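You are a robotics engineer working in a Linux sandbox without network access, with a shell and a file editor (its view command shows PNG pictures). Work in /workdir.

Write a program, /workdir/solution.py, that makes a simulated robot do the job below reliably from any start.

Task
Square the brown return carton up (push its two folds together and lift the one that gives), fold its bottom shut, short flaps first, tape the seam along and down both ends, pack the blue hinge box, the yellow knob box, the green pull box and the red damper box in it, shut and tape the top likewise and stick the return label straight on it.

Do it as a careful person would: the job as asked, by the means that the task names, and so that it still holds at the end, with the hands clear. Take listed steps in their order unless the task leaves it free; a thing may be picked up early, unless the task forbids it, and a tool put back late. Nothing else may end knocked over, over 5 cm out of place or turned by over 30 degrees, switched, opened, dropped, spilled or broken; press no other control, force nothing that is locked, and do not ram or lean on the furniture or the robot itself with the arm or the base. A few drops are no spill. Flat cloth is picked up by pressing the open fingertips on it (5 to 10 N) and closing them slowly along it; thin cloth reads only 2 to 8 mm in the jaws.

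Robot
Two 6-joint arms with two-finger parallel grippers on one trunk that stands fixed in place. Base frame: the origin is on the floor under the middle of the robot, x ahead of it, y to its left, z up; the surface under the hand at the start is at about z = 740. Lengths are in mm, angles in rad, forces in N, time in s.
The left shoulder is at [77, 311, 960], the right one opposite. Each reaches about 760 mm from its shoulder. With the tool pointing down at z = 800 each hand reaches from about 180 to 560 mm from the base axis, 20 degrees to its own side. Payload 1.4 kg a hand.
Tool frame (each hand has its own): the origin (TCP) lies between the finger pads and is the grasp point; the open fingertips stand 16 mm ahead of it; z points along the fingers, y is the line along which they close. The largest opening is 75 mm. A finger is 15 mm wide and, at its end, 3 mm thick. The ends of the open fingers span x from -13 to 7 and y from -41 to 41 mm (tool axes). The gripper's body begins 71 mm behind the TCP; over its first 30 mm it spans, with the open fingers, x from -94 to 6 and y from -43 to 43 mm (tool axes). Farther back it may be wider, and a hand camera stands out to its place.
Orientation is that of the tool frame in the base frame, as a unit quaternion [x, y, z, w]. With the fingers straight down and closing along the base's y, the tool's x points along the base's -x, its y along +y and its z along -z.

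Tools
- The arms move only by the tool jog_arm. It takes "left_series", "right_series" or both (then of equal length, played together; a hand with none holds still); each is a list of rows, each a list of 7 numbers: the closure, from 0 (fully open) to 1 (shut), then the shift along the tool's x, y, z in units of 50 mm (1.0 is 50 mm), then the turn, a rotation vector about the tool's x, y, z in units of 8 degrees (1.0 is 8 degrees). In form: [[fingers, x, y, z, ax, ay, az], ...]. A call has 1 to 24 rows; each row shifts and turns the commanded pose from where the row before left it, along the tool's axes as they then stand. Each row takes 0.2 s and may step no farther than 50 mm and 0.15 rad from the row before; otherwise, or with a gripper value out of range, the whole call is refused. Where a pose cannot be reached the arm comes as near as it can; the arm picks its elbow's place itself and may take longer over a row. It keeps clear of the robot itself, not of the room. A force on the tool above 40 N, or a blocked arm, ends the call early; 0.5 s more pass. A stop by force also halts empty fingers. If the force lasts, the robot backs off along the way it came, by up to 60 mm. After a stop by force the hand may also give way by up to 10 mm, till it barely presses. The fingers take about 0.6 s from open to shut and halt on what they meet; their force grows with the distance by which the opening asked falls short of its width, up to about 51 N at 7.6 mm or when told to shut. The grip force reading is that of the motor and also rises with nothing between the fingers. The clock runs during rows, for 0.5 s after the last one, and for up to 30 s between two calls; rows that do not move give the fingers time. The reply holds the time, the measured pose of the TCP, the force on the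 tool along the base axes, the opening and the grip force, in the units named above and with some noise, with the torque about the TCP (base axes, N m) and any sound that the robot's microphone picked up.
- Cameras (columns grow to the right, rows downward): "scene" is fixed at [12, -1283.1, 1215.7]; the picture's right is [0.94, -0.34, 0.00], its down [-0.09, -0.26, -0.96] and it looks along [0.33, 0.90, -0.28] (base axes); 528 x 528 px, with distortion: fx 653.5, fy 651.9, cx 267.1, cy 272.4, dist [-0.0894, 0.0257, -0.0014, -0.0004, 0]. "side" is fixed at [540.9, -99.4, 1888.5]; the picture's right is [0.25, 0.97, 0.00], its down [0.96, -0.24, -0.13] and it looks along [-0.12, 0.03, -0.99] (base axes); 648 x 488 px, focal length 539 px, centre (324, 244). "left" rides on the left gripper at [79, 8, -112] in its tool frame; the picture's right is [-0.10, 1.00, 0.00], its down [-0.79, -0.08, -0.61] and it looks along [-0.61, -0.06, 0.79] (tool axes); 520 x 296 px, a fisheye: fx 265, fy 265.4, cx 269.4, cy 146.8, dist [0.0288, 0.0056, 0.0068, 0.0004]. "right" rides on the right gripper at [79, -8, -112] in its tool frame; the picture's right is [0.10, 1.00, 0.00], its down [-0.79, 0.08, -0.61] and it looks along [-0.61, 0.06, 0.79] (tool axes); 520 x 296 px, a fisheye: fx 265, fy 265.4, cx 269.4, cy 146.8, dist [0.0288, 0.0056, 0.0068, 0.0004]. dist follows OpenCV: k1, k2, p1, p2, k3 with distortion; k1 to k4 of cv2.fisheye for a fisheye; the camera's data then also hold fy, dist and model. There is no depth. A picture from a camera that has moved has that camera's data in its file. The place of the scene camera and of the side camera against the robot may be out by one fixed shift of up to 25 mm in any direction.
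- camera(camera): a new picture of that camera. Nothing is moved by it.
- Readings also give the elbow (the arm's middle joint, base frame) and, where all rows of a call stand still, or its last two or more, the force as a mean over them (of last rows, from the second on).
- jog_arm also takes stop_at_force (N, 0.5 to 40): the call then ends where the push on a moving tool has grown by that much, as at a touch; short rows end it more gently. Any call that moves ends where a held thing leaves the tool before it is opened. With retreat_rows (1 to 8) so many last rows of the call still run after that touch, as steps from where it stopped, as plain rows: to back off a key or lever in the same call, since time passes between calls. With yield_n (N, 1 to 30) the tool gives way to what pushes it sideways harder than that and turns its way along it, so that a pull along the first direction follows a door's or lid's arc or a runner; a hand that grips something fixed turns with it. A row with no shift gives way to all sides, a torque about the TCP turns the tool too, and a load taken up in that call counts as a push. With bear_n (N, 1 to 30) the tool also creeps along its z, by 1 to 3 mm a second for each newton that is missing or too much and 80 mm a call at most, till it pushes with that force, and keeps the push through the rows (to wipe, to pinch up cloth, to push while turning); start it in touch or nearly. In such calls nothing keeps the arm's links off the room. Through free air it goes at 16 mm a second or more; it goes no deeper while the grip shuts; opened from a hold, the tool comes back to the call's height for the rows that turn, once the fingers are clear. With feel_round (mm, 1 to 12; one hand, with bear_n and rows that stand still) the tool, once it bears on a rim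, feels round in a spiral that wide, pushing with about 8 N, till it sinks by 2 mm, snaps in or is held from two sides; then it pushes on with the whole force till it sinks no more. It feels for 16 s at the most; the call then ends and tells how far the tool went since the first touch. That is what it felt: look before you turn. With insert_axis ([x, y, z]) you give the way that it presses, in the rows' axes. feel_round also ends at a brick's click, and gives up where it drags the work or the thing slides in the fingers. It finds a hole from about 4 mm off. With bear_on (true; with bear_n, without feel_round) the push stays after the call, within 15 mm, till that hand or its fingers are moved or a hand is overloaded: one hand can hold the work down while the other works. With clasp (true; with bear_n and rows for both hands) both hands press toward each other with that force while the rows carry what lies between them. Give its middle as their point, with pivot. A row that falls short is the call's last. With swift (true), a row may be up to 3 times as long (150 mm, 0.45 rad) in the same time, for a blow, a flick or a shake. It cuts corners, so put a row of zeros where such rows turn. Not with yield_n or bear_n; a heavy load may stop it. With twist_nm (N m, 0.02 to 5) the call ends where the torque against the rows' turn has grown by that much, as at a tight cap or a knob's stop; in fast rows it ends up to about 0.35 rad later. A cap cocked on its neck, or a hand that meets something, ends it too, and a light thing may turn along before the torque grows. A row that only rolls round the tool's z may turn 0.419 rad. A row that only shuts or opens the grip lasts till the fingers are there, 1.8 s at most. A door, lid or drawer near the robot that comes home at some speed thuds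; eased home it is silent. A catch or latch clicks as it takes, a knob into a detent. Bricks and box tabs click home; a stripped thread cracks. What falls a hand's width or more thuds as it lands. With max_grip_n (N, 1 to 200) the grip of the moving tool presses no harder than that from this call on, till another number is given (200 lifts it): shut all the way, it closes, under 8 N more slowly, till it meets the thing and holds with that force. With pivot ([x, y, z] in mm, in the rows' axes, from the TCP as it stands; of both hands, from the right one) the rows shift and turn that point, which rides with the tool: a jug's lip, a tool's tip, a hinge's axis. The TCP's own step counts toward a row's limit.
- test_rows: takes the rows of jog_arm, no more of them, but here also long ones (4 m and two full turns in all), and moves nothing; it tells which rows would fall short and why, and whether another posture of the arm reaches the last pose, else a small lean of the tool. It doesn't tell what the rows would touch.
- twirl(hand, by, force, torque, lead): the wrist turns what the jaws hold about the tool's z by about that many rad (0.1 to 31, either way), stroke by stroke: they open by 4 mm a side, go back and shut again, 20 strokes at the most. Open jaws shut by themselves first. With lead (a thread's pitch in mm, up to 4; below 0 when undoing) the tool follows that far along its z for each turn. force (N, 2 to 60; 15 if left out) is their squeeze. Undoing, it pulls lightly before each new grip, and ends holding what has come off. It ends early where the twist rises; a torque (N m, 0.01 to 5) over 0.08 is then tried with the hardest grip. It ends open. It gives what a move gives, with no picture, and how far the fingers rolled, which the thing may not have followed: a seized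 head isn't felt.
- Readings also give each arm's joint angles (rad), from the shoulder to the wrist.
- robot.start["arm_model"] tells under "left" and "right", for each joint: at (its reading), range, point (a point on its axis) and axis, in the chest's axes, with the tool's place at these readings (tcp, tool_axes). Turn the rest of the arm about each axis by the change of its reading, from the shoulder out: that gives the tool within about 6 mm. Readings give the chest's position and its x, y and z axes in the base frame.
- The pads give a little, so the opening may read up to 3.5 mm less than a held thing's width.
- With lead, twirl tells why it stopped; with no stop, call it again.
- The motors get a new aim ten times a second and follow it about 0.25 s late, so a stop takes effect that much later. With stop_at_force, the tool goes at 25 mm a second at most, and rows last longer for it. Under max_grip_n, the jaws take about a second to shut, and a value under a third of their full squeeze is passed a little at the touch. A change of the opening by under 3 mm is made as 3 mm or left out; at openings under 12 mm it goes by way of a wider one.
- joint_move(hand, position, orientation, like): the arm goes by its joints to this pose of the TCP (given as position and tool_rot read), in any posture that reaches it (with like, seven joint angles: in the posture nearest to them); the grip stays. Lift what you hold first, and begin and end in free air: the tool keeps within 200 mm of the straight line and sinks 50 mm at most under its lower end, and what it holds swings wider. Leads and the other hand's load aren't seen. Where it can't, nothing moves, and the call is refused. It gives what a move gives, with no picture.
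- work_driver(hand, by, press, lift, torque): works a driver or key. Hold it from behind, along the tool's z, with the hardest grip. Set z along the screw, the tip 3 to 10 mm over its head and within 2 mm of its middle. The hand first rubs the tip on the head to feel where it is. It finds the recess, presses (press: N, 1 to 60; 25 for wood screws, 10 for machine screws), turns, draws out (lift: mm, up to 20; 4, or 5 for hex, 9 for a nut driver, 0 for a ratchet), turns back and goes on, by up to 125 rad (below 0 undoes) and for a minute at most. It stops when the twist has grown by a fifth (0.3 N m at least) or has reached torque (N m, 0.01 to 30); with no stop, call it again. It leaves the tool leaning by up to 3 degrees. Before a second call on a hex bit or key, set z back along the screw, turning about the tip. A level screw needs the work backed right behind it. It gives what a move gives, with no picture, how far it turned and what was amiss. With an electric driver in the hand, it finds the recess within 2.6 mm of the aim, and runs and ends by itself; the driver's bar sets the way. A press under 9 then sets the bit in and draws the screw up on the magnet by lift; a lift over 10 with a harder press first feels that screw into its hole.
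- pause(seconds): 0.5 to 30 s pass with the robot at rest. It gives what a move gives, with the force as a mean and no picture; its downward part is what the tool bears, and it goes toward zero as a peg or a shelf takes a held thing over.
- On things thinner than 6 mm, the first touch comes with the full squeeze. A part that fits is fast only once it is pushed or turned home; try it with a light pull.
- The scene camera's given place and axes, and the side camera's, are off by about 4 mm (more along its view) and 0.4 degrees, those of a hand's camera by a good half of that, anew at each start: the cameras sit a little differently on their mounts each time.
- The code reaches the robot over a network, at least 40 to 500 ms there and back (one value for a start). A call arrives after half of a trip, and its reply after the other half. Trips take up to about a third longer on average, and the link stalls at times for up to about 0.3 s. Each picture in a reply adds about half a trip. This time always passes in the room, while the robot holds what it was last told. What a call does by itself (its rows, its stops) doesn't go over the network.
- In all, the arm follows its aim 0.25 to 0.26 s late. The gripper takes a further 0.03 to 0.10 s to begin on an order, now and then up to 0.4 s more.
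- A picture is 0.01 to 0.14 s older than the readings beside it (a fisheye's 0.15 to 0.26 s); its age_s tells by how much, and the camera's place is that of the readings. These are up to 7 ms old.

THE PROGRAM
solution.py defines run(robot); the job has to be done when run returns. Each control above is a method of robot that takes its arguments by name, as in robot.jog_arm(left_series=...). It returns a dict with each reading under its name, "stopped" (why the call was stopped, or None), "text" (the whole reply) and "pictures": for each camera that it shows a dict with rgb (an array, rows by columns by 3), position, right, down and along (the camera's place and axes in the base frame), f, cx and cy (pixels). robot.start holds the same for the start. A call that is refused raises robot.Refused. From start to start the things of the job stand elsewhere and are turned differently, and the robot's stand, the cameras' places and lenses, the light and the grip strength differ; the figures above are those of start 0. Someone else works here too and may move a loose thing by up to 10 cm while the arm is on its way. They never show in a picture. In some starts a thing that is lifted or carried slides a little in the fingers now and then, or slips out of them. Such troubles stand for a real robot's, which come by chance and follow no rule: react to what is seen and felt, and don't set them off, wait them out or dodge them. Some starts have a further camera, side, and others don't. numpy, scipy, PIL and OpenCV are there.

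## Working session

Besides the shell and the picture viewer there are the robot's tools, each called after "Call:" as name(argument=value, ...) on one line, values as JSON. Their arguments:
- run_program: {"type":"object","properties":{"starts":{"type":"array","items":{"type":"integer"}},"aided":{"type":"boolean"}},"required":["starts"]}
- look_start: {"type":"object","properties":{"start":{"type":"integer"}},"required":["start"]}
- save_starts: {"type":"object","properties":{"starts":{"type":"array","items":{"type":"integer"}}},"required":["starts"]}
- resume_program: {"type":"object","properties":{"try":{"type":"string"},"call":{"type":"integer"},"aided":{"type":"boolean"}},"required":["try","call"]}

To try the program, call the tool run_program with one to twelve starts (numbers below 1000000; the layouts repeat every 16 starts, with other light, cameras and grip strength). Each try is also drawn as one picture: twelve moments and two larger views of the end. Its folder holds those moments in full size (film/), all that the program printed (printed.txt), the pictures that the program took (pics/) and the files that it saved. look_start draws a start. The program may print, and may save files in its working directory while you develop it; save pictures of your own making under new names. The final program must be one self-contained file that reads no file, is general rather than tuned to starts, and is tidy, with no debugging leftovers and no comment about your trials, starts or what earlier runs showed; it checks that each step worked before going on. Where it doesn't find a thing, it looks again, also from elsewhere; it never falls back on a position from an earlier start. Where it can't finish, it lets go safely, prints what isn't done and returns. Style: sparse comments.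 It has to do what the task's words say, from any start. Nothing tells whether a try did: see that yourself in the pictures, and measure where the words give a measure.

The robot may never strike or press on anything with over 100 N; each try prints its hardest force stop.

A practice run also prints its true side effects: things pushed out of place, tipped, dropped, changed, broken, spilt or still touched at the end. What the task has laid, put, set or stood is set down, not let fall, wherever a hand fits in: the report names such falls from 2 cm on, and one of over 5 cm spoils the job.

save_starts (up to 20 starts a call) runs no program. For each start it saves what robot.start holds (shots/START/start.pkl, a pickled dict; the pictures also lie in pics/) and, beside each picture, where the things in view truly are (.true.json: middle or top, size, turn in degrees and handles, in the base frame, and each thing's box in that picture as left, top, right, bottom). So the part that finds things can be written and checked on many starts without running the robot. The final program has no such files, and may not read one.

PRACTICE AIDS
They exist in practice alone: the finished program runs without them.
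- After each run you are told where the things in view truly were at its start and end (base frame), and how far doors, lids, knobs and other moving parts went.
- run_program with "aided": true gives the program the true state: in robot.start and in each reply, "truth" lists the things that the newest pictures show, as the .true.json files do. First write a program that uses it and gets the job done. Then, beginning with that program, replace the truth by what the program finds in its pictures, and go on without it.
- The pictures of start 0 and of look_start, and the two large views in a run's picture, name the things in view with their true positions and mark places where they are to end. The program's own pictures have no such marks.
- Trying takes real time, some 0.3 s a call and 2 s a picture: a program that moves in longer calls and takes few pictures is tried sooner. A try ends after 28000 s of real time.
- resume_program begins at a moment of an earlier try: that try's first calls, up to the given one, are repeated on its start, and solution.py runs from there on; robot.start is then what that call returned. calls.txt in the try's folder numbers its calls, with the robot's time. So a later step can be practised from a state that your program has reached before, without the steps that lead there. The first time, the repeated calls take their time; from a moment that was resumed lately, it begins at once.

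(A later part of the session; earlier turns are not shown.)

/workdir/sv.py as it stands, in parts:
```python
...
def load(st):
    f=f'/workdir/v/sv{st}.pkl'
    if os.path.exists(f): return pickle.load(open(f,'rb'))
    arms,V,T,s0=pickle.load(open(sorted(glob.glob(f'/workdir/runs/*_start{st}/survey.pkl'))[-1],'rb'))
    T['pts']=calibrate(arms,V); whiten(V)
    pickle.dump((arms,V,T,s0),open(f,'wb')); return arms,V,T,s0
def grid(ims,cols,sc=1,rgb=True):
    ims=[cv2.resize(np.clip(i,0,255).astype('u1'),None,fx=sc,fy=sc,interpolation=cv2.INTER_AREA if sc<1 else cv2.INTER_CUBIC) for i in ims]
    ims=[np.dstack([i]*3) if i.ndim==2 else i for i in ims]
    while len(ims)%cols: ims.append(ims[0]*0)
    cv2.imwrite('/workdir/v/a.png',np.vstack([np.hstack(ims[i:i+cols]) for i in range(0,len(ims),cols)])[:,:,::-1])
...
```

```bash
cd /workdir && cat src/i_tape.py; cat dev.py aid.py; cat lg
```

```text
    # the tape gun

    def take_gun(self, grip):
        right = self.right
        gun = self.find('gun', right)
        aim = grip.on(gun)
        self.travel(right, aim.by(80 * Z), .2)
        self.check_stayed('gun', right)
        self.go(right, aim, step=15)
        self.settle(right)
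        self.grip(right, 1)
        self.st('gun', right)
        if abs(right.opening - 22) > 5:
            raise Miss('the gun was missed')
        hub = self.hub()
        right.hold(*grip.load)
        self.put_back = partial(self.lay_gun, grip, gun)
        del self.room['gun']
        self.go(right, aim.by(90 * Z), step=12)
        return hub

    def hub(self):
        """Where the right camera sees the red hub of the held gun."""
        tone = self.look(self.right).tone[:100]
        return tone[..., 1] - tone[..., 2] > .4

    def lay_gun(self, grip, gun):
        right = self.right
        aim = grip.on(gun)
        self.travel(right, aim.by(70 * Z), pace=.7)
        self.go(right, aim.by(12 * Z), step=20)
        self.go(right, aim.by(-2 * Z), step=4)
        right.hold()
        self.go(right, aim)
        self.grip(right, .2)
        self.go(right, aim.by(80 * Z), step=25)
        self.enter('gun', gun)

    def move_gun(self, gun):
        def work():
            self.take_gun(self.carry_grip)
            self.lay_gun(self.carry_grip, gun)
        self.handle(self.right, 'gun', work)

    def gun_room(self, gun, keep=()):
        """How freely the gun would lie there."""
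        balls = gun(GUN_BALLS[:, :3])
        return min(min((distance(balls, b) - GUN_BALLS[:, 3]).min() for b in [*self.blocks('gun'), *keep]),
                   (self.inside_table(balls) + (30, 20, 10, 0, -10, -40, 0, 30, 60)).min())

    def park_gun(self):
        """Lays the gun down turned, clear of the work, so that it can be taken with the camera toward its nose."""
        right = self.right
        self.gun_home = self.gun_home or self.places['gun']
        self.carry_grip = grip = choose([GunGrip(-66, lean, False) for lean in (10, 20, 30)], lambda g: self.ease(
            right, [g.on(self.gun_home).by(z * Z) for z in (0, 90)], .2, ['gun'], tips=False), 12, -10, 'to take the gun')
        self.tape_spot = choose(TAPE_SPOTS, lambda spot: distance(spot(0, -END - 20, 60), self.room['feeder'][0]), 45, 0, 'to tape')
        keep = [self.tape_spot.block((-105, -135, 0), (150, 260, 200))]

        def rate(gun):
            room = self.gun_room(gun, keep)
            aims = [g.on(gun).by(z * Z) for g in (grip, TAPING) for z in (0, 90)]
            return room - 100 if room < 0 else min(room, self.ease(right, aims, .2, ['gun', 'table']))

        spots = sorted(product(range(200, 560, 10), range(-640, -200, 20), (*range(-140, -20, 10), *range(40, 130, 10))),
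                       key=lambda s: norm(vec(*s) - (330, -400, -80)))
        self.gun_park = choose((place(x, y, GUN_HEIGHT, yaw) for x, y, yaw in spots), rate, 18, 2, 'to lay the gun aside')
        self.note('park', self.gun_park.p, self.gun_park.yaw)
        self.move_gun(self.gun_park)

    def roll(self, top, *rows, hold=None):
        """Rolls through rows of y, z, steepness, facing and force; the left hand may hold against it. Tells where it ends."""
        paths = {self.right: [TAPING.rolling(top, *row) for row in ramp(*rows, step=(9, 7, 3, 30, 2.5))]}
        if hold:
            paths[self.left] = [hold.push(hold.force - .5 * aim.force) for aim in paths[self.right]]
        self.follow(paths, free=True)
        self.note('roller', I(top.local(self.right.pose(TAPING.roller))), I(rows[-1]), self.right.pull, self.left.pull)
        return top.local(self.right.pose(TAPING.roller))

    def stand_for_tape(self, height):
        """At the left end the right arm is at full stretch and close to the trunk, so the carton's place matters."""
        def rate(spot, yaws=(-1.5, 1.5)):
            tops = [place(*spot(0, 0, height + CARD), spot.yaw + yaw) for yaw in yaws]
            return self.ease(self.right, [TAPING.rolling(top, END + 5, z, 5) for top in tops for z in (0, -LEG)], 1, ['carton'])

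        spots = [place(*(self.tape_spot.p + (x, y, 0)), self.tape_spot.yaw + yaw)
                 for y, x, yaw in product((0, -8), (4, 10, 16, 22), (1, 2, 3))]
        goal = choose(spots, rate, 9, -np.inf, 'to tape')
        self.note('tape spot', I(goal.p), goal.yaw, round(rate(goal)), round(rate(self.carton, [0])))
        self.stand_at(goal, height, 1.3, lambda spot: rate(spot, [0]) > min(rate(goal), 9) - 4)

    def start_tape(self, height):
        """Takes the gun and holds the flaps shut."""
        left, right = self.arms
        self.stand_for_tape(height)
        rim = self.rim(height)

        def raise_gun():
            hub = self.take_gun(TAPING)
            self.travel(right, TAPING.rolling(rim, -220, 200 - height, 70), pace=.7)
            change = (hub ^ self.hub()).sum() / (hub.sum() + 1)
            self.note('hub', hub.sum(), round(change, 2))
            if change > .3:
                self.put_back()
                raise Miss('the gun slid in the fingers')

        self.handle(right, 'gun', raise_gun)

        def flatten(z, force=0):
            return Aim(rim(0, 10, z), rim.R @ down(-90, 45), vec(4, 0, 16), -force * Z)

        self.travel(left, flatten(80), .25)
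        self.go(left, flatten(40), flatten(25, 8), step=8)
        left.closure = .5
        self.go(left, flatten(CARD, 14), flatten(CARD, 18), step=6)
        self.st('flattened', left); self.tell('red tape gun')
        if self.miss(left)[2] < -14:
            self.go(left, flatten(CARD), flatten(80), step=10)
            self.put_back()
            self.fold_long(height)
            raise Trouble('the flaps do not go down')
        self.carton_stands(self.carton, height, CARD)
        top = Place(rim(0, 0, CARD), rim.R)
        self.travel(right, TAPING.rolling(top, -END - 25, -LEG + 30, 80), pace=.7)
        return top

    def first_leg(self, top):
        """Rolls up the right end and hops round the corner in one stroke, since the arm is at its softest there."""
        right, y = self.right, 23 - HALF_L
        self.roll(top, (-END - 25, -LEG + 30, 80, -90, 0), (-END - 10, -LEG, 80, -90, 0), (-END - 3, -LEG, 80, -90, 0))
        stroke = [TAPING.rolling(top, *row) for row in ramp(
            (-END, -LEG, 80, -90, 0), (-END, -LEG, 80, -90, 6.5), (-END, -17, 80, -90, 6.5), (-END, -6, 80, -90, 1),
            (-END, 18, 80, -90, 0), (y, 18, 78, 0, 0), (y, 12, 78, 0, 6), step=(12, 8.5, 3, 90, 2.2))]
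        self.play({right: [aim.push(aim.force + right.pull) for aim in stroke]})
        self.note('stroke', len(stroke), I(top.local(right.pose(TAPING.roller)))); self.tell()
        if self.roll(top, (y, 12, 78, 0, 6), (y, 12, 78, 0, 9))[2] < -8:
            raise Trouble('the roller slipped off the corner')
        self.roll(top, (y, 12, 78, 0, 9), (-70, 12, 70, 0, 12))

    def tape_seam(self, top):
        left = self.left
        self.go(left, left.aim.push(NONE), left.aim.push(NONE).by(top.R @ vec(0, 60, 40)))
        self.travel(left, ALOFT, 1)
        self.roll(top, (-70, 12, 70, 0, 12), (20, 12, 55, 0, 11), (HALF_L - 8, 12, 30, 0, 10), (HALF_L - 5, 12, 28, 0, 0),
                  (END, 14, 20, 45, 0), (END + 5, 0, 15, 90, 0))

    def end_tape(self, top):
        """Tapes down the left end while the left hand holds the carton, and cuts."""
        left, right = self.arms

        def way(steep):
            return [TAPING.rolling(top, END, z, steep) for z in (-10, -LEG)]

        low = choose(range(0, 26, 5), lambda steep: self.ease(right, way(steep), skip=['carton']), 3, -8, 'to end the tape')
        self.roll(top, (END + 5, 0, 15, 90, 0), (END + 5, -10, low, 90, 0))
        holds = [Aim(top(18, y, 0), down(yaw, 32, -12), vec(3, 2, 16)) for y, yaw in product((10, -10), (-20, -5))]
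        hold = choose(holds, lambda a: self.ease(left, [a, a.by(30 * Z)], 1, ['carton'], way(low)), 35, 10, 'to hold the carton')
        self.note('hold', top.local(hold.point), I(hold.R[:, 2] * 100))
        self.travel(left, hold.by(35 * Z))
        self.go(left, hold.by(3 * Z), step=12)
        self.follow({left: [hold.push(-force * Z) for force in (3, 7, 11, 11)]}, free=True)
        self.st('hold', left); self.tell('red tape gun'); self.call('camera', camera='scene')
        self.roll(top, (END + 5, -10, low, 90, 0), (END, -10, low, 90, 1), (END, -12, low, 90, 7),
                  (END, -LEG, low, 90, 7), (END, -LEG, low, 90, 0), hold=hold.push(-11 * Z))
        self.st('hold', left); self.tell('red tape gun'); self.call('camera', camera='scene')
        self.go(left, hold, hold.by(35 * Z))
        self.travel(left, ALOFT)

    def cut_tape(self, top):
        self.go(self.right, TAPING.rolling(top, END + 6, -LEG, 30), TAPING.rolling(top, END + 25, -LEG + 10, 55),
                TAPING.rolling(top, END + 90, 30, 55), step=15, swing=5)

    def tape(self, height):
        top = self.start_tape(height)
        self.first_leg(top)
        self.tape_seam(top)
        self.end_tape(top)
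        self.cut_tape(top)
        self.handle(self.right, 'gun', lambda: 'gun' in self.room or self.lay_gun(TAPING, self.gun_park))
        self.find_carton(Stance(height, *SHUT))

    def return_gun(self):
        self.move_gun(self.gun_home)

"""Development harness: logging, checkpoints, truth."""
import sys,pickle,os,glob,time,traceback
sys.path.insert(0,'/workdir')
import prog
from prog import *
np.set_printoptions(precision=1,suppress=True,linewidth=200)
I=lambda v: np.round(v).astype(int)
CAL={12:[-1.1,.14,.6,.95,-1.82,.4, .1,-.1,1.1,1.2,1.3,-4.8]}
STD=[h+'_'+k for h in ('left','right') for k in ('position','tool_rot','wrist_force','torque','opening','gripper_force','joint angles','elbow')]+['stopped','clock','chest position','chest axes','text','pictures','truth','sound']
NAME={'carton':'carton','gun':'red tape gun','feeder':'label feeder','label':'return label','blue':'blue hinge box','yellow':'yellow knob box','green':'green pull box','red':'red damper box'}
def shell_truth(T,h,lying):
    m=(T['carton']['centre']+T['back wall']['centre'])/2; yaw=wrap(T['carton']['yaw']+90,180); c=place(*m[:2],0,yaw)
    if lying: c=Place(c(-(76-(h-101))/2,0,0),c.R)
    end='bottom' if h==LEGS else 'top'; A=[]
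    for side in (FAR,LEFT,NEAR,RIGHT):
        dirn=c.R@turn(Z,side)@X
        if lying: A.append(0); continue
        k=max((k for k in T if k.endswith(end+' flap')),key=lambda k:(T[k]['centre']-m)@dirn); A.append(T[k]['now'])
    o=c.local(T['back wall']['centre'])-c.local(T['carton']['centre']); o=o*np.sign(o[2 if lying else 0])
    return np.r_[c.p[:2],yaw,deg(np.arcsin(np.clip(o[1]/153.5,-1,1))),A]
class Dev:
    n=0; W=place(0,0,0);  quiet=False; clock=0; keep=False
    def say(s,*a):
        with open('log.txt','a') as f: print(*a,file=f)
    def note(s,*a): s.say(f'[{s.n} {s.clock:.0f}s]',*a)
    def call(s,control,**args):
        r=super().call(control,**args); s.n+=1; s.clock=r.get('clock',s.clock); s.take(r)
        if control=='camera' and s.keep:
            c=dict(r['pictures'][args['camera']]); c.update(cam=args['camera'],n=s.n,truth=r.get('truth'))
            pickle.dump(c,open(f'shot_{s.n:04d}_{c["cam"]}.pkl','wb'))
        extra=[f'{k[:70]}: {str(v)[:110]}' for k,v in r.items() if k not in STD and not any(w in k for w in ('allow a turn','taken','mean force','stops so far','stopped in')) and control!='camera']
        if extra or r.get('stopped'): s.note(r.get('stopped') or '',*extra)
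        if r.get('stopped') and 'held thing' not in r['stopped'] or 'thud' in str(r.get('heard')):
            for a in s.arms: a.name in str(r.get("stopped")) and s.note("  at",a.name[0],I(deg(a.q)),'p',I(a.pose.p),'told',I(a.told.p),'sent',I(a.sent.p),'F',I(a.force),'o',round(a.opening))
            if s.T: s.tell()
        return r
    def take(s,r):
        if not hasattr(s,'T'): s.T={}
        for t in r.get('truth') or []:
            t=dict(t)
            for k in ('centre','top','pivot','handles'):
                if k in t: t[k]=s.W(np.array(t[k],float))
            if 'yaw' in t: t['yaw']=round(t['yaw']+s.W.yaw,1)
            s.T[t['name'].replace('brown return ','').replace('carton ','')]=t
    def st(s,tag,*arms):
        for a in arms: s.note(tag,a.name[0],I(a.pose(a.aim.at)),'miss',I(s.miss(a)),I(deg(rotvec(a.aim.R@a.pose.R.T))),'F',I(a.force),'o',round(a.opening))
    def tell(s,*names,cam='scene',tag=''):
        if not s.T: return
        if cam: s.keep=True; s.call('camera',camera=cam); s.keep=False
        c=s.T['carton']; o=f"{tag} carton {I(c['centre'])} yaw {c['yaw']:.0f} tilt {c['tilt']} |"
        for n,t in sorted(s.T.items()):
            if 'now' in t and n!='back wall' and abs(t['now'])>.9: o+=' '+''.join(w[0] for w in n.split()[:2])+' %.0f'%t['now']
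        for n in names:
            n=next((k for k in s.T if k.startswith(n+' ') and k.endswith('box')),n)
            if n in s.T: o+=f" | {n} {I(s.T[n]['centre'])} {s.T[n].get('yaw')} {s.T[n].get('tilt')}"
        s.note(o)
    def save(s,name):
        s.wait(.5); d={k:v for k,v in s.__dict__.items() if k not in ('robot','put_back')}
        pickle.dump(d,open(f'ck_{name}.pkl','wb')); s.note('CHECKPOINT',name)
    def load(s,run,name):
        s.__dict__.update(pickle.load(open(glob.glob(f'/workdir/runs/{run}*/ck_{name}.pkl')[0],'rb')))
        if 'flaps' in s.__dict__ and 'shorts' not in s.__dict__: s.longs,s.shorts=s.flaps[::2],s.flaps[1::2]
    def align(s):
        if not s.T: return
        ns=['carton',*BOXES]; A=np.array([s.places[n].p[:2] for n in ns]); B=np.array([s.T[NAME[n]]['centre'][:2] for n in ns])
        k=norm(A-B,axis=1)<30; A,B=A[k],B[k]
        a,b=A-A.mean(0),B-B.mean(0); th=deg(np.arctan2(np.sum(b[:,0]*a[:,1]-b[:,1]*a[:,0]),np.sum(a*b)))
        s.W=Place(np.r_[A.mean(0),0]-turn(Z,th)@np.r_[B.mean(0),0],turn(Z,th)); T=list(s.T.values()); s.take(dict(truth=T))
        s.note('survey',I(s.W.p),round(th,1),*[f'{n} {s.err(n,s.places[n])} q{q*100:.0f}' for n,q in zip(LOOKS,s.qualities)])
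    def err(s,n,spot):
        t=s.T.get(NAME[n])
        return I(np.r_[(spot.p-t['centre'])[:2],wrap(spot.yaw-t['yaw'],180 if n in BOXES else 360)]) if t else ''
    def report(s,name,views,spot,q):
        s.note('found',name,I(np.r_[spot.p[:2],spot.yaw]),'err',s.err(name.split()[0],spot),f'q{q*100:.0f}'); s.dump(name,views)
    def report_shell(s,views,x,q,h,lying,shorts,longs):
        s.note('shell',I(x),'err',I(x-shell_truth(s.T,h,lying)) if 'back wall' in s.T else '',f'q{q*100:.0f}')
        s.dump('lying' if lying else 'rim',views,height=h,short=shorts[0],long=longs[0],shorts=shorts,longs=longs,x=x,q=q)
    def report_label(s,views,x,q):
        s.note('label',I(x),'err',s.err('label',place(x[0],x[1],0,x[2])),f'q{q*100:.0f}'); s.dump('label',views,x=x)
    def dump(s,name,views,**k):
        for v in views: v.__dict__.pop('tone',None)
        pickle.dump(dict(views=views,T=s.T,room=s.room,places=s.places,table=s.table,carton=getattr(s,'carton',None),**k),open(f'views_{s.n:04d}_{name.replace(" ","_")}.pkl','wb'))
def guard(job,f):
    try: f(job)
    except Exception: job.note(traceback.format_exc()[-900:])
from dev import *
STEPS='survey parked square stood short long taped cleared tipped open green blue red yellow short2 long2 taped2 freed gun label rest'.split()
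class Aid(Dev,Job):
    def work(s,first='survey',last=None):
        for n,(_,*f) in list(zip(STEPS,s.steps()))[STEPS.index(first):STEPS.index(last)+1 if last else None]:
            s.attempt(*f)
            if n=='survey': s.align()
            s.save(n)
#!/usr/bin/env python3
# lg run from to [grep]
import sys,re,glob
for d in sorted(glob.glob(f'/workdir/runs/{sys.argv[1]}*')):
    L=open(d+'/log.txt').read().split('\n'); a,b=sys.argv[2:4]; g=sys.argv[4] if len(sys.argv)>4 else '.'
    i=next((i for i,l in enumerate(L) if l.endswith('CHECKPOINT '+a)),-1 if a=='-' else None)
    if i is None: continue
    j=next((j for j,l in enumerate(L) if j>i and l.endswith('CHECKPOINT '+b)),len(L)); print('==',d.split('/')[-1])
    for l in L[i+1:j]:
        if l and not l.startswith(' ') and re.search(g,l): print(re.sub(r'\[ ','[',re.sub(r' +',' ',re.sub(r'^\[(\d+) \d+s\]',r'\1',l)))[:150])
```

```bash
cd /workdir && ./lg 104_start50 parked square | head -60; echo; ./lg 104_start52 parked square; ./lg 104_start54 stood short;  ./lg 104_start49 stood short; ./lg 104_start59 parked square
```

```text
== 104_start50
156 found carton [474 154 -80] err [1 -3 0] q55
161 drag [486 80 -80] [505 80 -90] -150 0 0
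161 dragged l [511 228 754] miss [-6 2 -5] [0 1 0] F [-5 -1 5] o 0
161 dragged r [484 -70 750] miss [21 0 -1] [0 -4 0] F [2 0 8] o 0
176 found carton [498 154 -90] err [0 -3 1] q55
182 found carton hover [499 162 -91] err [1 5 -1] q68
188 pin free 5.235257825324879
189 ledge 2.8913303564861508
195 floor 3.5947621052163186
195 under r [400 -95 747] miss [-3 -1 -2] [0 1 0] F [-2 0 1] o 75
200 carton [504 166 745] yaw -93 tilt 4 | fb 4 lw 128 rw 128
223 shell [407 127 -5 1 5 -6 -1 -4] err [-93 432 13 26 5 -6 -1 -4] q14
249 shell [371 199 4 4 12 1 -8 -5] err [-130 504 22 29 12 1 -8 -5] q12
281 shell [434 283 -33 1 -5 -8 0 0] err [-66 588 -15 26 -5 -8 0 0] q14
281 TROUBLE the carton is not to be seen ['<lambda>', 'handle', 'square', 'find_carton']
287 AGAIN the carton is not to be seen
300 found carton [431 267 88] err [-79 542 -165] q28
332 found carton [431 126 85] err [-52 369 125] q11
390 found carton [662 -258 142] err [185 33 154] q15
390 TROUBLE the carton is not to be seen ['<lambda>', 'handle', 'square', 'lay_ready', 'find']
396 AGAIN the carton is not to be seen
409 found carton [596 268 -180] err [119 559 -168] q22
441 found carton [432 334 87] err [-49 625 104] q21
499 found carton [509 -237 -17] err [32 -10 2] q27
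499 TROUBLE the carton is not to be seen ['<lambda>', 'handle', 'square', 'lay_ready', 'find']
505 AGAIN the carton is not to be seen
519 found carton [542 -37 -118] err [32 19 -88] q12
551 found carton [532 -51 -120] err [22 5 -91] q30
608 found carton [508 -56 -31] err [12 13 -11] q31
608 TROUBLE the carton is not to be seen ['<lambda>', 'handle', 'square', 'lay_ready', 'find']
614 AGAIN the carton is not to be seen
614 Traceback (most recent call last):
prog.Trouble: the carton is not to be seen

== 104_start52
158 found carton [368 207 -94] err [1 -1 0] q53
163 drag [363 132 -94] [455 110 -90] -150 0 0
163 dragged l [469 259 748] miss [-14 1 1] [0 3 0] F [-4 0 3] o 0
163 dragged r [460 -40 752] miss [-5 0 -3] [0 1 0] F [-4 0 4] o 0
178 found carton [466 185 -92] err [-1 -1 0] q53
184 found carton hover [467 185 -92] err [0 0 0] q72
190 pin free 4.078074555438775
191 ledge 3.128377302796025
197 floor 2.2503429255788205
197 under r [353 -64 743] miss [2 3 1] [0 -1 0] F [0 -2 2] o 75
202 carton [473 187 742] yaw -93 tilt 1 | fb -2 lw 134 rb 4 rw 134
225 shell [473 190 -2 1 1 1 -2 2] err [0 1 0 0 1 1 -2 2] q64
== 104_start54
256 off [0.8 2.9 0.2]
261 short l [421 1 859] miss [5 -3 2] [-1 -1 0] F [1 -6 5] o 0
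261 short r [438 -163 860] miss [3 1 1] [1 0 0] F [-2 6 3] o 0
262 carton [355 -86 866] yaw -85 tilt 90 | bb 1 ft 1 lb 155 lw 90 rb 154 rw 90
266 carton [355 -85 866] yaw -85 tilt 90 | bb 1 ft 1 lb 94 lw 90 rb 94 rw 90
286 shell [434 -80 5 0 3 60 2 98] err [2 -1 0 0 2 -34 2 4] q70
== 104_start49
253 off [-1.4 3.2 0.7]
258 short l [419 -1 860] miss [5 -1 1] [-1 -1 0] F [2 -8 7] o 0
258 short r [438 -162 861] miss [1 0 0] [1 0 0] F [-1 6 4] o 0
259 carton [352 -89 866] yaw -85 tilt 90 | bb 1 ft 1 lb 154 lw 91 rb 154 rw 91
263 carton [352 -89 866] yaw -85 tilt 90 | bb 1 ft 1 lb 94 lw 91 rb 94 rw 91
283 shell [432 -80 5 1 4 96 1 50] err [3 1 0 0 3 3 1 -43] q75
== 104_start59
156 found carton [361 207 -87] err [-1 -1 0] q52
161 drag [365 132 -87] [455 130 -90] -150 0 0
161 dragged l [470 280 748] miss [-15 0 1] [0 3 0] F [-2 -1 2] o 0
161 dragged r [464 -22 753] miss [-9 2 -4] [0 2 1] F [-4 -1 5] o 0
176 found carton [473 205 -93] err [1 2 -1] q61
182 found carton hover [474 202 -92] err [1 -1 0] q75
189 pin free 3.888278902435218
190 ledge 2.9204078958229047
195 floor 1.491523003648581
195 under r [360 -48 742] miss [1 8 1] [1 -1 1] F [-1 -4 2] o 75
200 carton [480 204 742] yaw -94 tilt 0 | lw 134 rb 4 rw 134
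223 shell [480 206 -3 1 1 2 -2 3] err [-1 0 1 -1 1 2 -2 3] q67
```

```bash
cd /workdir && for s in 48 49 50 51 52 53 54 55 56 57 58 59; do echo "== $s"; grep -E "AGAIN the result" -B6 runs/104_start$s/log.txt | cut -c1-170 | head -20; done
```

```text
== 48
== 49
[323 599s] stopped in row 5 (left hand): the held thing left the tool; the commanded pose is now the measured one
[327 606s] far l [472 -32 938] miss [-27  -2 -18] [ 1  6 -2] F [ 4  0 10] o 0
[327 606s] far r [424 -88 912] miss [-10  16   8] [4 3 0] F [-2 -1 18] o 0
[328 606s]  carton [ 336 -103  865] yaw -85 tilt 90 | bb 36 bt -9 fb 50 ft 10 lb 93 lw 89 rb 94 rw 89
[332 621s]  carton [ 317 -109  866] yaw -78 tilt 90 | bb 24 bt -1 fb 49 ft 2 lb 93 lw 87 rb 93 rw 87
[352 653s] shell [396 -96  13  -4  27  93  50  96] err [ 3  0  0 -1  3  0  0  2] q61
[352 653s] AGAIN the result does not hold
== 50
== 51
== 52
[256 487s] off [ 3.4  1.2 -0.3]
[261 502s] short l [420  19 861] miss [ 7 -2  0] [-1 -1  0] F [ 0 -6  4] o 0
[261 502s] short r [ 442 -143  863] miss [ 3  0 -1] [ 1 -1  0] F [0 6 4] o 0
[262 502s]  carton [358 -71 866] yaw -84 tilt 90 | ft 1 lb 154 lw 90 rb 154 rw 90
[266 532s]  carton [359 -71 866] yaw -84 tilt 90 | ft 1 lb 94 lw 90 rb 94 rw 90
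[286 567s] shell [436 -61   6   1   3  10   1  98] err [  1   1   0   1   2 -84   1   4] q64
[286 567s] AGAIN the result does not hold
== 53
== 54
[324 611s]  carton [355 -95 866] yaw -85 tilt 90 | bb 34 fb 91 ft 2 lb 94 lw 91 rb 96 rw 91
[327 619s] far l [451 -29 919] miss [-4 -4  1] [-1  1 -1] F [ 0  2 10] o 0
[327 619s] far r [420 -71 920] miss [-4  0  0] [0 1 0] F [ 0  0 16] o 0
[328 619s]  carton [351 -95 866] yaw -85 tilt 90 | bb 90 fb 91 ft 5 lb 95 lw 91 rb 98 rw 91
[332 635s]  carton [354 -95 866] yaw -84 tilt 90 | bb 53 fb 54 ft 2 lb 94 lw 91 rb 94 rw 91
[352 669s] shell [432 -87   5   1  56  94  18  94] err [  2   0   0   1   3   0 -36   0] q57
[352 669s] AGAIN the result does not hold
== 55
[1524 2460s] roller [  5 111 -25] [126 -58  15  90   0] [  0.8   1.  -11.9] [ 6.4 -5.5  0. ]
[1524 2460s] hold l [478 -78 843] miss [-14   8   5] [ 2  3 -1] F [-1  1  3] o 0
[1525 2460s]  carton [520 -78 792] yaw -87 tilt 90 | bb 90 bt 90 fb 90 ft 90 lb 90 lt 90 lw 89 rb 90 rt 94 rw 89 | red tape gun [442 162 906] -91.8 88
[1529 2473s]  heard: snap
[1556 2521s] shell [446 -82   3   3  98  95  91  95] err [2 2 0 2 8 5 1 1] q71
[1556 2521s] tape [100 100  55]
[1556 2521s] AGAIN the result does not hold
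== 56
== 57
== 58
== 59
[254 448s] off [1.  4.5 0.7]
[259 462s] short l [424   0 863] miss [ 2 -1 -1] [-1  0  0] F [ 2 -5  8] o 0
[259 462s] short r [ 439 -162  862] miss [ 2  2 -1] [1 0 0] F [-3  5  4] o 0
[260 462s]  carton [358 -85 866] yaw -85 tilt 90 | ft 1 lb 154 lw 89 rb 154 rw 89
[264 492s]  carton [358 -85 866] yaw -85 tilt 90 | ft 1 lb 94 lw 89 rb 94 rw 89
[284 523s] shell [436 -80   6  -1   4  10   2  97] err [  1  -1   1   0   3 -84   2   3] q69
[284 523s] AGAIN the result does not hold
```

```bash
cd /workdir && ls runs/104_start50 | head -40; ls runs/104_start50/pics | head -20; sed -n 195,226p runs/104_start50/calls.txt | cut -c1-220; cat sheet.py sv.py | head -60
```

```text
calls.txt
ck_parked.pkl
ck_survey.pkl
film
film.png
log.txt
pics
printed.txt
shot_0200_scene.pkl
solution.py
views_0112_survey.pkl
views_0125_gun.pkl
views_0128_gun_hover.pkl
views_0156_carton.pkl
views_0176_carton.pkl
views_0182_carton_hover.pkl
views_0223_lying.pkl
views_0249_lying.pkl
views_0281_lying.pkl
views_0300_carton.pkl
views_0332_carton.pkl
views_0390_carton.pkl
views_0409_carton.pkl
views_0441_carton.pkl
views_0499_carton.pkl
views_0519_carton.pkl
views_0551_carton.pkl
views_0608_carton.pkl
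000_left.json
000_left.png
000_right.json
000_right.png
000_scene.json
000_scene.png
000_side.json
000_side.png
006_left.json
006_left.png
010_left.json
010_left.png
013_left.json
013_left.png
017_left.json
017_left.png
020_left.json
020_left.png
024_left.json
024_left.png
195 328.1 s jog_arm
196 333.4 s jog_arm
197 337.9 s jog_arm
198 339.9 s jog_arm
199 341.9 s jog_arm
200 342.1 s camera
201 362.8 s pause
202 367.2 s jog_arm
203 369.5 s jog_arm
204 372.6 s jog_arm
205 376.0 s jog_arm
206 377.1 s pause
207 377.3 s camera
208 381.0 s jog_arm
209 382.1 s pause
210 382.2 s camera
211 383.8 s jog_arm
212 384.9 s pause
213 385.0 s camera
214 387.7 s jog_arm
215 391.7 s jog_arm
216 392.9 s pause
217 393.0 s camera
218 394.9 s jog_arm
219 396.1 s pause
220 396.2 s camera
221 398.9 s jog_arm
222 400.0 s pause
223 400.2 s camera
224 410.2 s jog_arm
225 413.7 s jog_arm
226 414.8 s pause
import sys,glob,cv2,pickle,numpy as np
# sheet.py run cols scale [pattern...]
import os; os.path.exists("/workdir/v/a.png") and os.remove("/workdir/v/a.png")
run=sorted(glob.glob('/workdir/runs/'+sys.argv[1].replace('L','')+'*'))[-1]; cols=int(sys.argv[2]); sc=float(sys.argv[3])
fs=[]
for p in sys.argv[4:] or ['']:
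    fs+=sorted(glob.glob(f'{run}/film/{p[1:]}*.png')) if p.startswith('f') else sorted(glob.glob(f'{run}/shot_*{p}*.pkl'))
ims=[]
for f in fs:
    im=cv2.imread(f) if f.endswith('png') else pickle.load(open(f,'rb'))['rgb'][:,:,::-1].copy()
    im=cv2.resize(im,None,fx=sc,fy=sc,interpolation=cv2.INTER_CUBIC if sc>1 else cv2.INTER_AREA)
    cv2.putText(im,f.split('/')[-1].replace('shot_','')[:-4],(3,15),0,.5,(0,255,0),2); ims.append(im)
rows=[]
for i in range(0,len(ims),cols):
    r=ims[i:i+cols]; H=max(x.shape[0] for x in r)
    rows.append(np.hstack([np.pad(x,((0,H-x.shape[0]),(0,0),(0,0))) for x in r]))
W=max(r.shape[1] for r in rows)
cv2.imwrite('/workdir/v/a.png',np.vstack([np.pad(r,((0,0),(0,W-r.shape[1]),(0,0))) for r in rows]))
from dev import *
import warnings; warnings.simplefilter('ignore')
def load(st):
    f=f'/workdir/v/sv{st}.pkl'
    if os.path.exists(f): return pickle.load(open(f,'rb'))
    arms,V,T,s0=pickle.load(open(sorted(glob.glob(f'/workdir/runs/*_start{st}/survey.pkl'))[-1],'rb'))
    T['pts']=calibrate(arms,V); whiten(V)
    pickle.dump((arms,V,T,s0),open(f,'wb')); return arms,V,T,s0
def grid(ims,cols,sc=1,rgb=True):
    ims=[cv2.resize(np.clip(i,0,255).astype('u1'),None,fx=sc,fy=sc,interpolation=cv2.INTER_AREA if sc<1 else cv2.INTER_CUBIC) for i in ims]
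    ims=[np.dstack([i]*3) if i.ndim==2 else i for i in ims]
    while len(ims)%cols: ims.append(ims[0]*0)
    cv2.imwrite('/workdir/v/a.png',np.vstack([np.hstack(ims[i:i+cols]) for i in range(0,len(ims),cols)])[:,:,::-1])
def sample(v,P,img=None):
    uv=v.project(P).astype('f4'); c=cv2.remap((v.rgb if img is None else img).astype('f4'),uv[...,0],uv[...,1],cv2.INTER_LINEAR)
    ok=cv2.remap(v.free,uv[...,0],uv[...,1],cv2.INTER_NEAREST)>0
    c[~ok]=np.nan; return c
def ortho(V,pl,z,hx,hy,res=.6,el=.6,far=520):
    a,b=np.mgrid[hy:-hy:-res,-hx:hx:res]; G=pl(np.stack([b,a,a*0],-1)); G[...,2]=z
    S=np.array([sample(v,G) for v in V if unit(v.eye.p-G.mean((0,1)))[2]>el and norm(v.eye.p-pl.p)<far])
    M=np.nan_to_num(np.nanmedian(S,0))
    for x in range(-(hx//50)*50,hx,50): M[:8,int((x+hx)/res)]=(0,255,0) if x else (255,0,0)
    for y in range(-(hy//50)*50,hy,50): M[min(int((hy-y)/res),len(M)-1),:8]=(0,255,0) if y else (255,0,0)
    return M
P=lambda t: place(*t['centre'],t['yaw'])
def overlay(v,pl,size=70,sc=4,col=(0,255,255),all_=False):
    c=v.project(pl.reshape(-1,3).mean(0)); w,h=(size if isinstance(size,tuple) else (size,size)); x0,y0=int(c[0]-w/2),int(c[1]-h/2)
    im=np.pad(v.rgb,((400,400),(400,400),(0,0)))[max(y0+400,0):y0+400+h,max(x0+400,0):x0+400+w]
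    if im.shape[:2]!=(h,w): return np.zeros((int(h*sc),int(w*sc),3),'u1')
    im=cv2.resize(im,None,fx=sc,fy=sc,interpolation=cv2.INTER_CUBIC)
    W=(CORNERS[:,None]+np.linspace(0,1,9)[:,None]*SIDES[:,None]).reshape(-1,3); Q=(W@pl).reshape(-1,3)
    vis=depth(v.eye.p,unit(Q-v.eye.p),pl)>norm(Q-v.eye.p,axis=1)-3
    for p in ((v.project(Q[vis|all_])-(x0,y0)+.5)*sc-.5): cv2.circle(im,np.round(p).astype(int).tolist(),1,col,-1)
    return im
```

```bash
cd /workdir && python3 - <<'E'
from sv import *
import glob
ims=[]
c=pickle.load(open('runs/104_start50/shot_0200_scene.pkl','rb'))['rgb']
fs=['runs/104_start50/pics/'+f for f in sorted(os.listdir('runs/104_start50/pics')) if f.endswith('png') and 200<int(f[:3])<224]
print(fs)
ims=[cv2.imread(f)[:,:,::-1] for f in fs if 'scene' not in f]
ims.append(cv2.resize(c[180:476,4:524],(520,296)))
grid(ims,3,.9)
E
ls runs/104_start50/film; cat runs/104_start50/printed.txt | head -30
```

```text
['runs/104_start50/pics/203_right.png', 'runs/104_start50/pics/206_right.png', 'runs/104_start50/pics/211_left.png', 'runs/104_start50/pics/213_right.png']
00_0s.png
01_40s.png
02_77s.png
03_119s.png
04_200s.png
05_289s.png
06_382s.png
07_539s.png
08_741s.png
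09_869s.png
10_1025s.png
11_1138s.png
```

View /workdir/v/a.png

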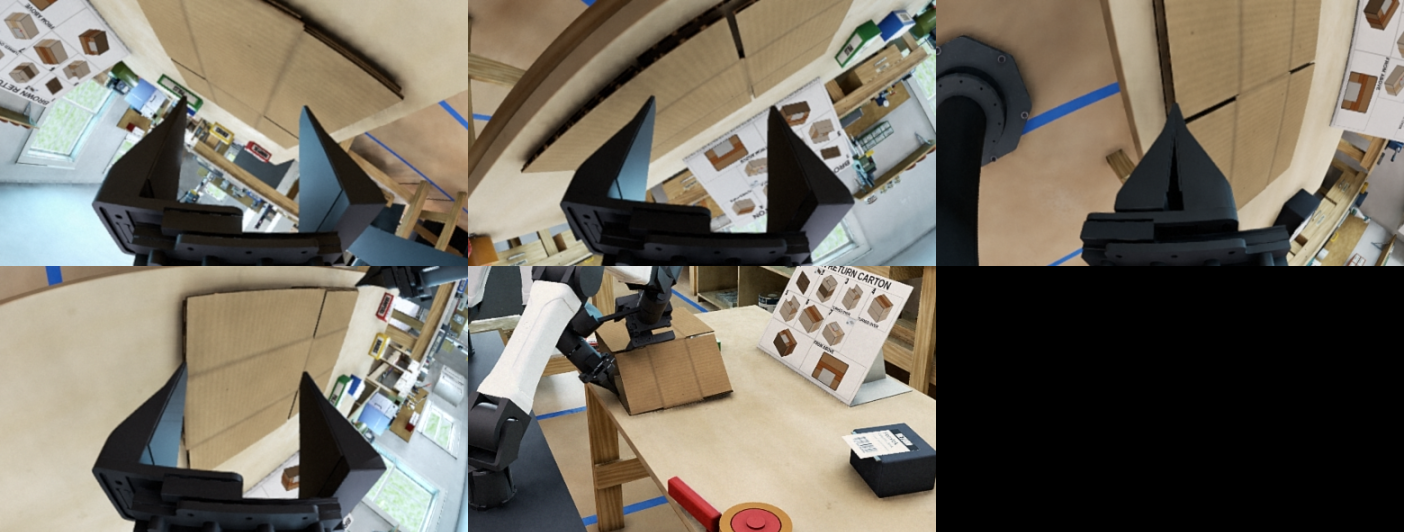

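```bash
cd /workdir && python3 - <<'E'
from sv import *
d=pickle.load(open('runs/104_start50/views_0223_lying.pkl','rb'))
ims=[v.rgb for v in d['views']]
for f in ('06_382s','07_539s','11_1138s'):
    im=cv2.imread(f'runs/104_start50/film/{f}.png')[:,:,::-1]; print(im.shape); ims.append(cv2.resize(im,(520,296)))
grid(ims,3,.9)
for k in ('carton','back wall','left wall','right wall'): print(k,d['T'].get(k))
E
```

```text
(400, 640, 3)
(400, 640, 3)
(400, 640, 3)
carton {'name': 'brown return carton', 'centre': array([ 510.3, -274.1,  742. ]), 'size': [220.0, 101.0, 4.0], 'yaw': np.float64(-107.8), 'tilt': 0, 'foot_top_z': [740.0, 743.0]}
back wall {'name': 'brown return carton back wall', 'centre': array([ 490.6, -336.2,  880. ]), 'moves': 'turns', 'axis': [-0.95, 0.3, 0.0], 'pivot': array([ 457. , -441.3,  878. ]), 'now': 116.0, 'shut_open': [90.0, 0.0]}
left wall {'name': 'brown return carton left wall', 'centre': array([ 533., -199.,  812.]), 'moves': 'turns', 'axis': [-0.95, 0.3, 0.0], 'pivot': array([ 523.1, -232. ,  879. ]), 'now': 64.0, 'shut_open': [90.0, 0.0]}
right wall {'name': 'brown return carton right wall', 'centre': array([ 466.9, -412.3,  810. ]), 'moves': 'turns', 'axis': [-0.95, 0.3, 0.0], 'pivot': array([ 476.7, -379.2,  743. ]), 'now': 64.0, 'shut_open': [90.0, 0.0]}
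```

View /workdir/v/a.png

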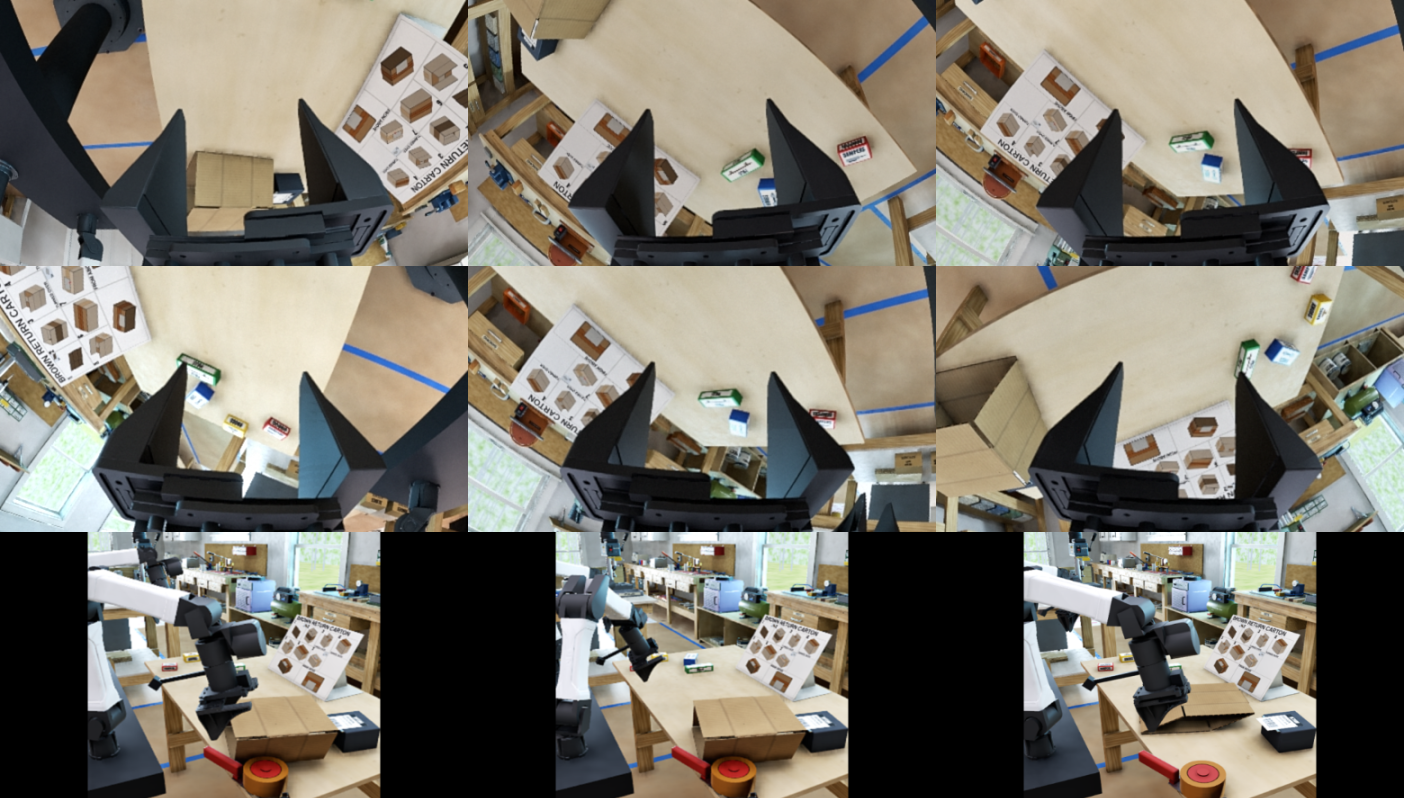

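```bash
cd /workdir && python3 - <<'E'
from sv import *
ims=[]
for f in ('runs/104_start50/shot_0200_scene.pkl','runs/104_start52/shot_0202_scene.pkl','runs/104_start59/shot_0200_scene.pkl'):
    c=pickle.load(open(f,'rb')); im=c['rgb']
    T={t['name']:t for t in c['truth']}
    t=T['brown return carton back wall']; p=np.array(t['centre'])-c['position']; u=c['cx']+c['f']*(p@c['right'])/(p@c['along']); v=c['cy']+c['f']*(p@c['down'])/(p@c['along'])
    u,v=int(u),int(v); ims.append(np.pad(im,((200,200),(200,200),(0,0)))[v+200-90:v+200+110,u+200-100:u+200+100])
    for k in T:
        if 'carton' in k and ('wall' in k or 'bottom' in k or k.endswith('carton')): print(k[13:],T[k]['centre'],T[k].get('now'),T[k].get('axis'))
grid(ims,3,2.4)
E
grep -h "carton \[" runs/10[0-4]*/log.txt runs/09*/log.txt runs/08[5-9]*/log.txt | grep -E "lw 1[2-3][0-9]" | cut -c1-110
```

```text
carton [513.0, 163.0, 745.0] None None
carton front bottom flap [425.0, 167.0, 742.0] 3.5 [0.05, 1.0, 0.0]
carton right bottom flap [422.0, 102.0, 801.0] -0.2 [0.02, -0.62, -0.78]
carton back bottom flap [422.0, 260.0, 860.0] -0.1 [-0.05, -1.0, 0.0]
carton back wall [510.0, 256.0, 866.0] 51.6 [-1.0, 0.05, -0.06]
carton right wall [507.0, 98.0, 807.0] 128.4 [-1.0, 0.05, -0.06]
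carton left bottom flap [432.0, 324.0, 799.0] 0.7 [-0.02, 0.62, 0.78]
carton left wall [517.0, 321.0, 804.0] 128.4 [-1.0, 0.05, -0.06]
carton [483.0, 185.0, 742.0] None None
carton front bottom flap [394.0, 190.0, 742.0] -1.5 [0.05, 1.0, 0.0]
carton right bottom flap [396.0, 133.0, 798.0] 4.5 [-0.04, -0.69, -0.72]
carton back bottom flap [400.0, 294.0, 855.0] -0.5 [-0.05, -1.0, 0.0]
carton right wall [480.0, 126.0, 800.0] 133.8 [-1.0, 0.05, 0.01]
carton back wall [489.0, 289.0, 854.0] 46.2 [-1.0, 0.05, 0.01]
carton left bottom flap [407.0, 353.0, 798.0] 0.0 [0.04, 0.69, 0.72]
carton left wall [492.0, 348.0, 797.0] 133.8 [-1.0, 0.05, 0.01]
carton [494.0, 202.0, 742.0] None None
carton front bottom flap [406.0, 208.0, 742.0] -0.9 [0.06, 1.0, 0.0]
carton right bottom flap [406.0, 150.0, 798.0] 3.7 [-0.05, -0.69, -0.72]
carton back bottom flap [413.0, 312.0, 855.0] -0.6 [-0.06, -1.0, 0.0]
carton right wall [491.0, 143.0, 799.0] 133.9 [-1.0, 0.06, 0.01]
carton back wall [502.0, 306.0, 854.0] 46.1 [-1.0, 0.06, 0.01]
carton left bottom flap [420.0, 371.0, 797.0] 0.0 [0.05, 0.69, 0.72]
carton left wall [505.0, 365.0, 797.0] 133.9 [-1.0, 0.06, 0.01]
[293 538s]  carton [470  29 742] yaw -91 tilt 1 | fb -1 lw 134 rb 4 rw 134
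[200 341s]  carton [513 125 742] yaw -90 tilt 1 | fb -1 lw 133 rb 4 rw 133
[200 342s]  carton [504 166 745] yaw -93 tilt 4 | fb 4 lw 128 rw 128
[199 318s]  carton [513 173 742] yaw -94 tilt 0 | fb -1 lw 134 rb 4 rw 134
[202 355s]  carton [473 187 742] yaw -93 tilt 1 | fb -2 lw 134 rb 4 rw 134
[180 286s]  carton [477 133 742] yaw -90 tilt 0 | fb -1 lw 135 rb 4 rw 135
[202 353s]  carton [479 204 742] yaw -93 tilt 0 | lw 135 rb 3 rw 135
[245 424s]  carton [474  87 742] yaw -94 tilt 0 | fb -1 lw 134 rb 4 rw 134
[201 342s]  carton [473  77 742] yaw -90 tilt 0 | fb -1 lw 135 rb 4 rw 135
[263 543s]  carton [513 156 742] yaw -95 tilt 0 | fb -1 lw 135 rb 4 rw 135
[200 347s]  carton [451  77 742] yaw -99 tilt 0 | fb -1 lw 133 rb 4 rw 133
[200 326s]  carton [480 204 742] yaw -94 tilt 0 | lw 134 rb 4 rw 134
[316 555s]  carton [483  27 742] yaw -93 tilt 0 | fb -1 lw 135 rb 4 rw 135
[201 333s]  carton [502 157 742] yaw -93 tilt 0 | fb -1 lw 135 rb 4 rw 135
[200 380s]  carton [474  85 742] yaw -94 tilt 1 | fb -1 lw 134 rb 4 rw 134
[202 325s]  carton [457  79 742] yaw -92 tilt 0 | lw 135 rb 4 rw 135
[220 392s]  carton [482 137 742] yaw -86 tilt 0 | fb -1 lw 134 rb 4 rw 134
[180 360s]  carton [453 103 742] yaw -103 tilt 0 | fb -1 lw 133 rb 4 rw 133
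[222 378s]  carton [476 149 742] yaw -94 tilt 0 | fb -1 lw 131 rb 4 rw 131
[200 376s]  carton [512 169 742] yaw -92 tilt 0 | fb -1 lw 135 rb 4 rw 135
[179 302s]  carton [476 134 742] yaw -89 tilt 0 | fb -1 lw 135 rb 4 rw 135
[259 491s]  carton [466 115 742] yaw -74 tilt 1 | fb -1 lw 132 rb 4 rw 132
[200 371s]  carton [477 113 742] yaw -95 tilt 0 | fb -1 lw 134 rb 4 rw 134
[308 527s]  carton [472  22 742] yaw -78 tilt 0 | fb -1 lw 135 rb 4 rw 135
[201 345s]  carton [519 129 742] yaw -91 tilt 1 | fb -2 lw 132 rb 5 rw 132
[180 304s]  carton [479 135 742] yaw -90 tilt 0 | fb -1 lw 134 rb 4 rw 134
[201 349s]  carton [480 207 742] yaw -92 tilt 0 | fb -1 lw 132 rb 4 rw 132
[222 391s]  carton [485 142 742] yaw -86 tilt 1 | fb -1 lw 132 rb 4 rw 132
[199 376s]  carton [460  83 742] yaw -99 tilt 1 | fb -1 lb 2 lw 134 rb 4 rw 134
[181 360s]  carton [452 101 742] yaw -103 tilt 0 | fb -1 lw 133 rb 4 rw 133
[220 365s]  carton [477 151 742] yaw -92 tilt 0 | fb -1 lw 132 rb 4 rw 132
```

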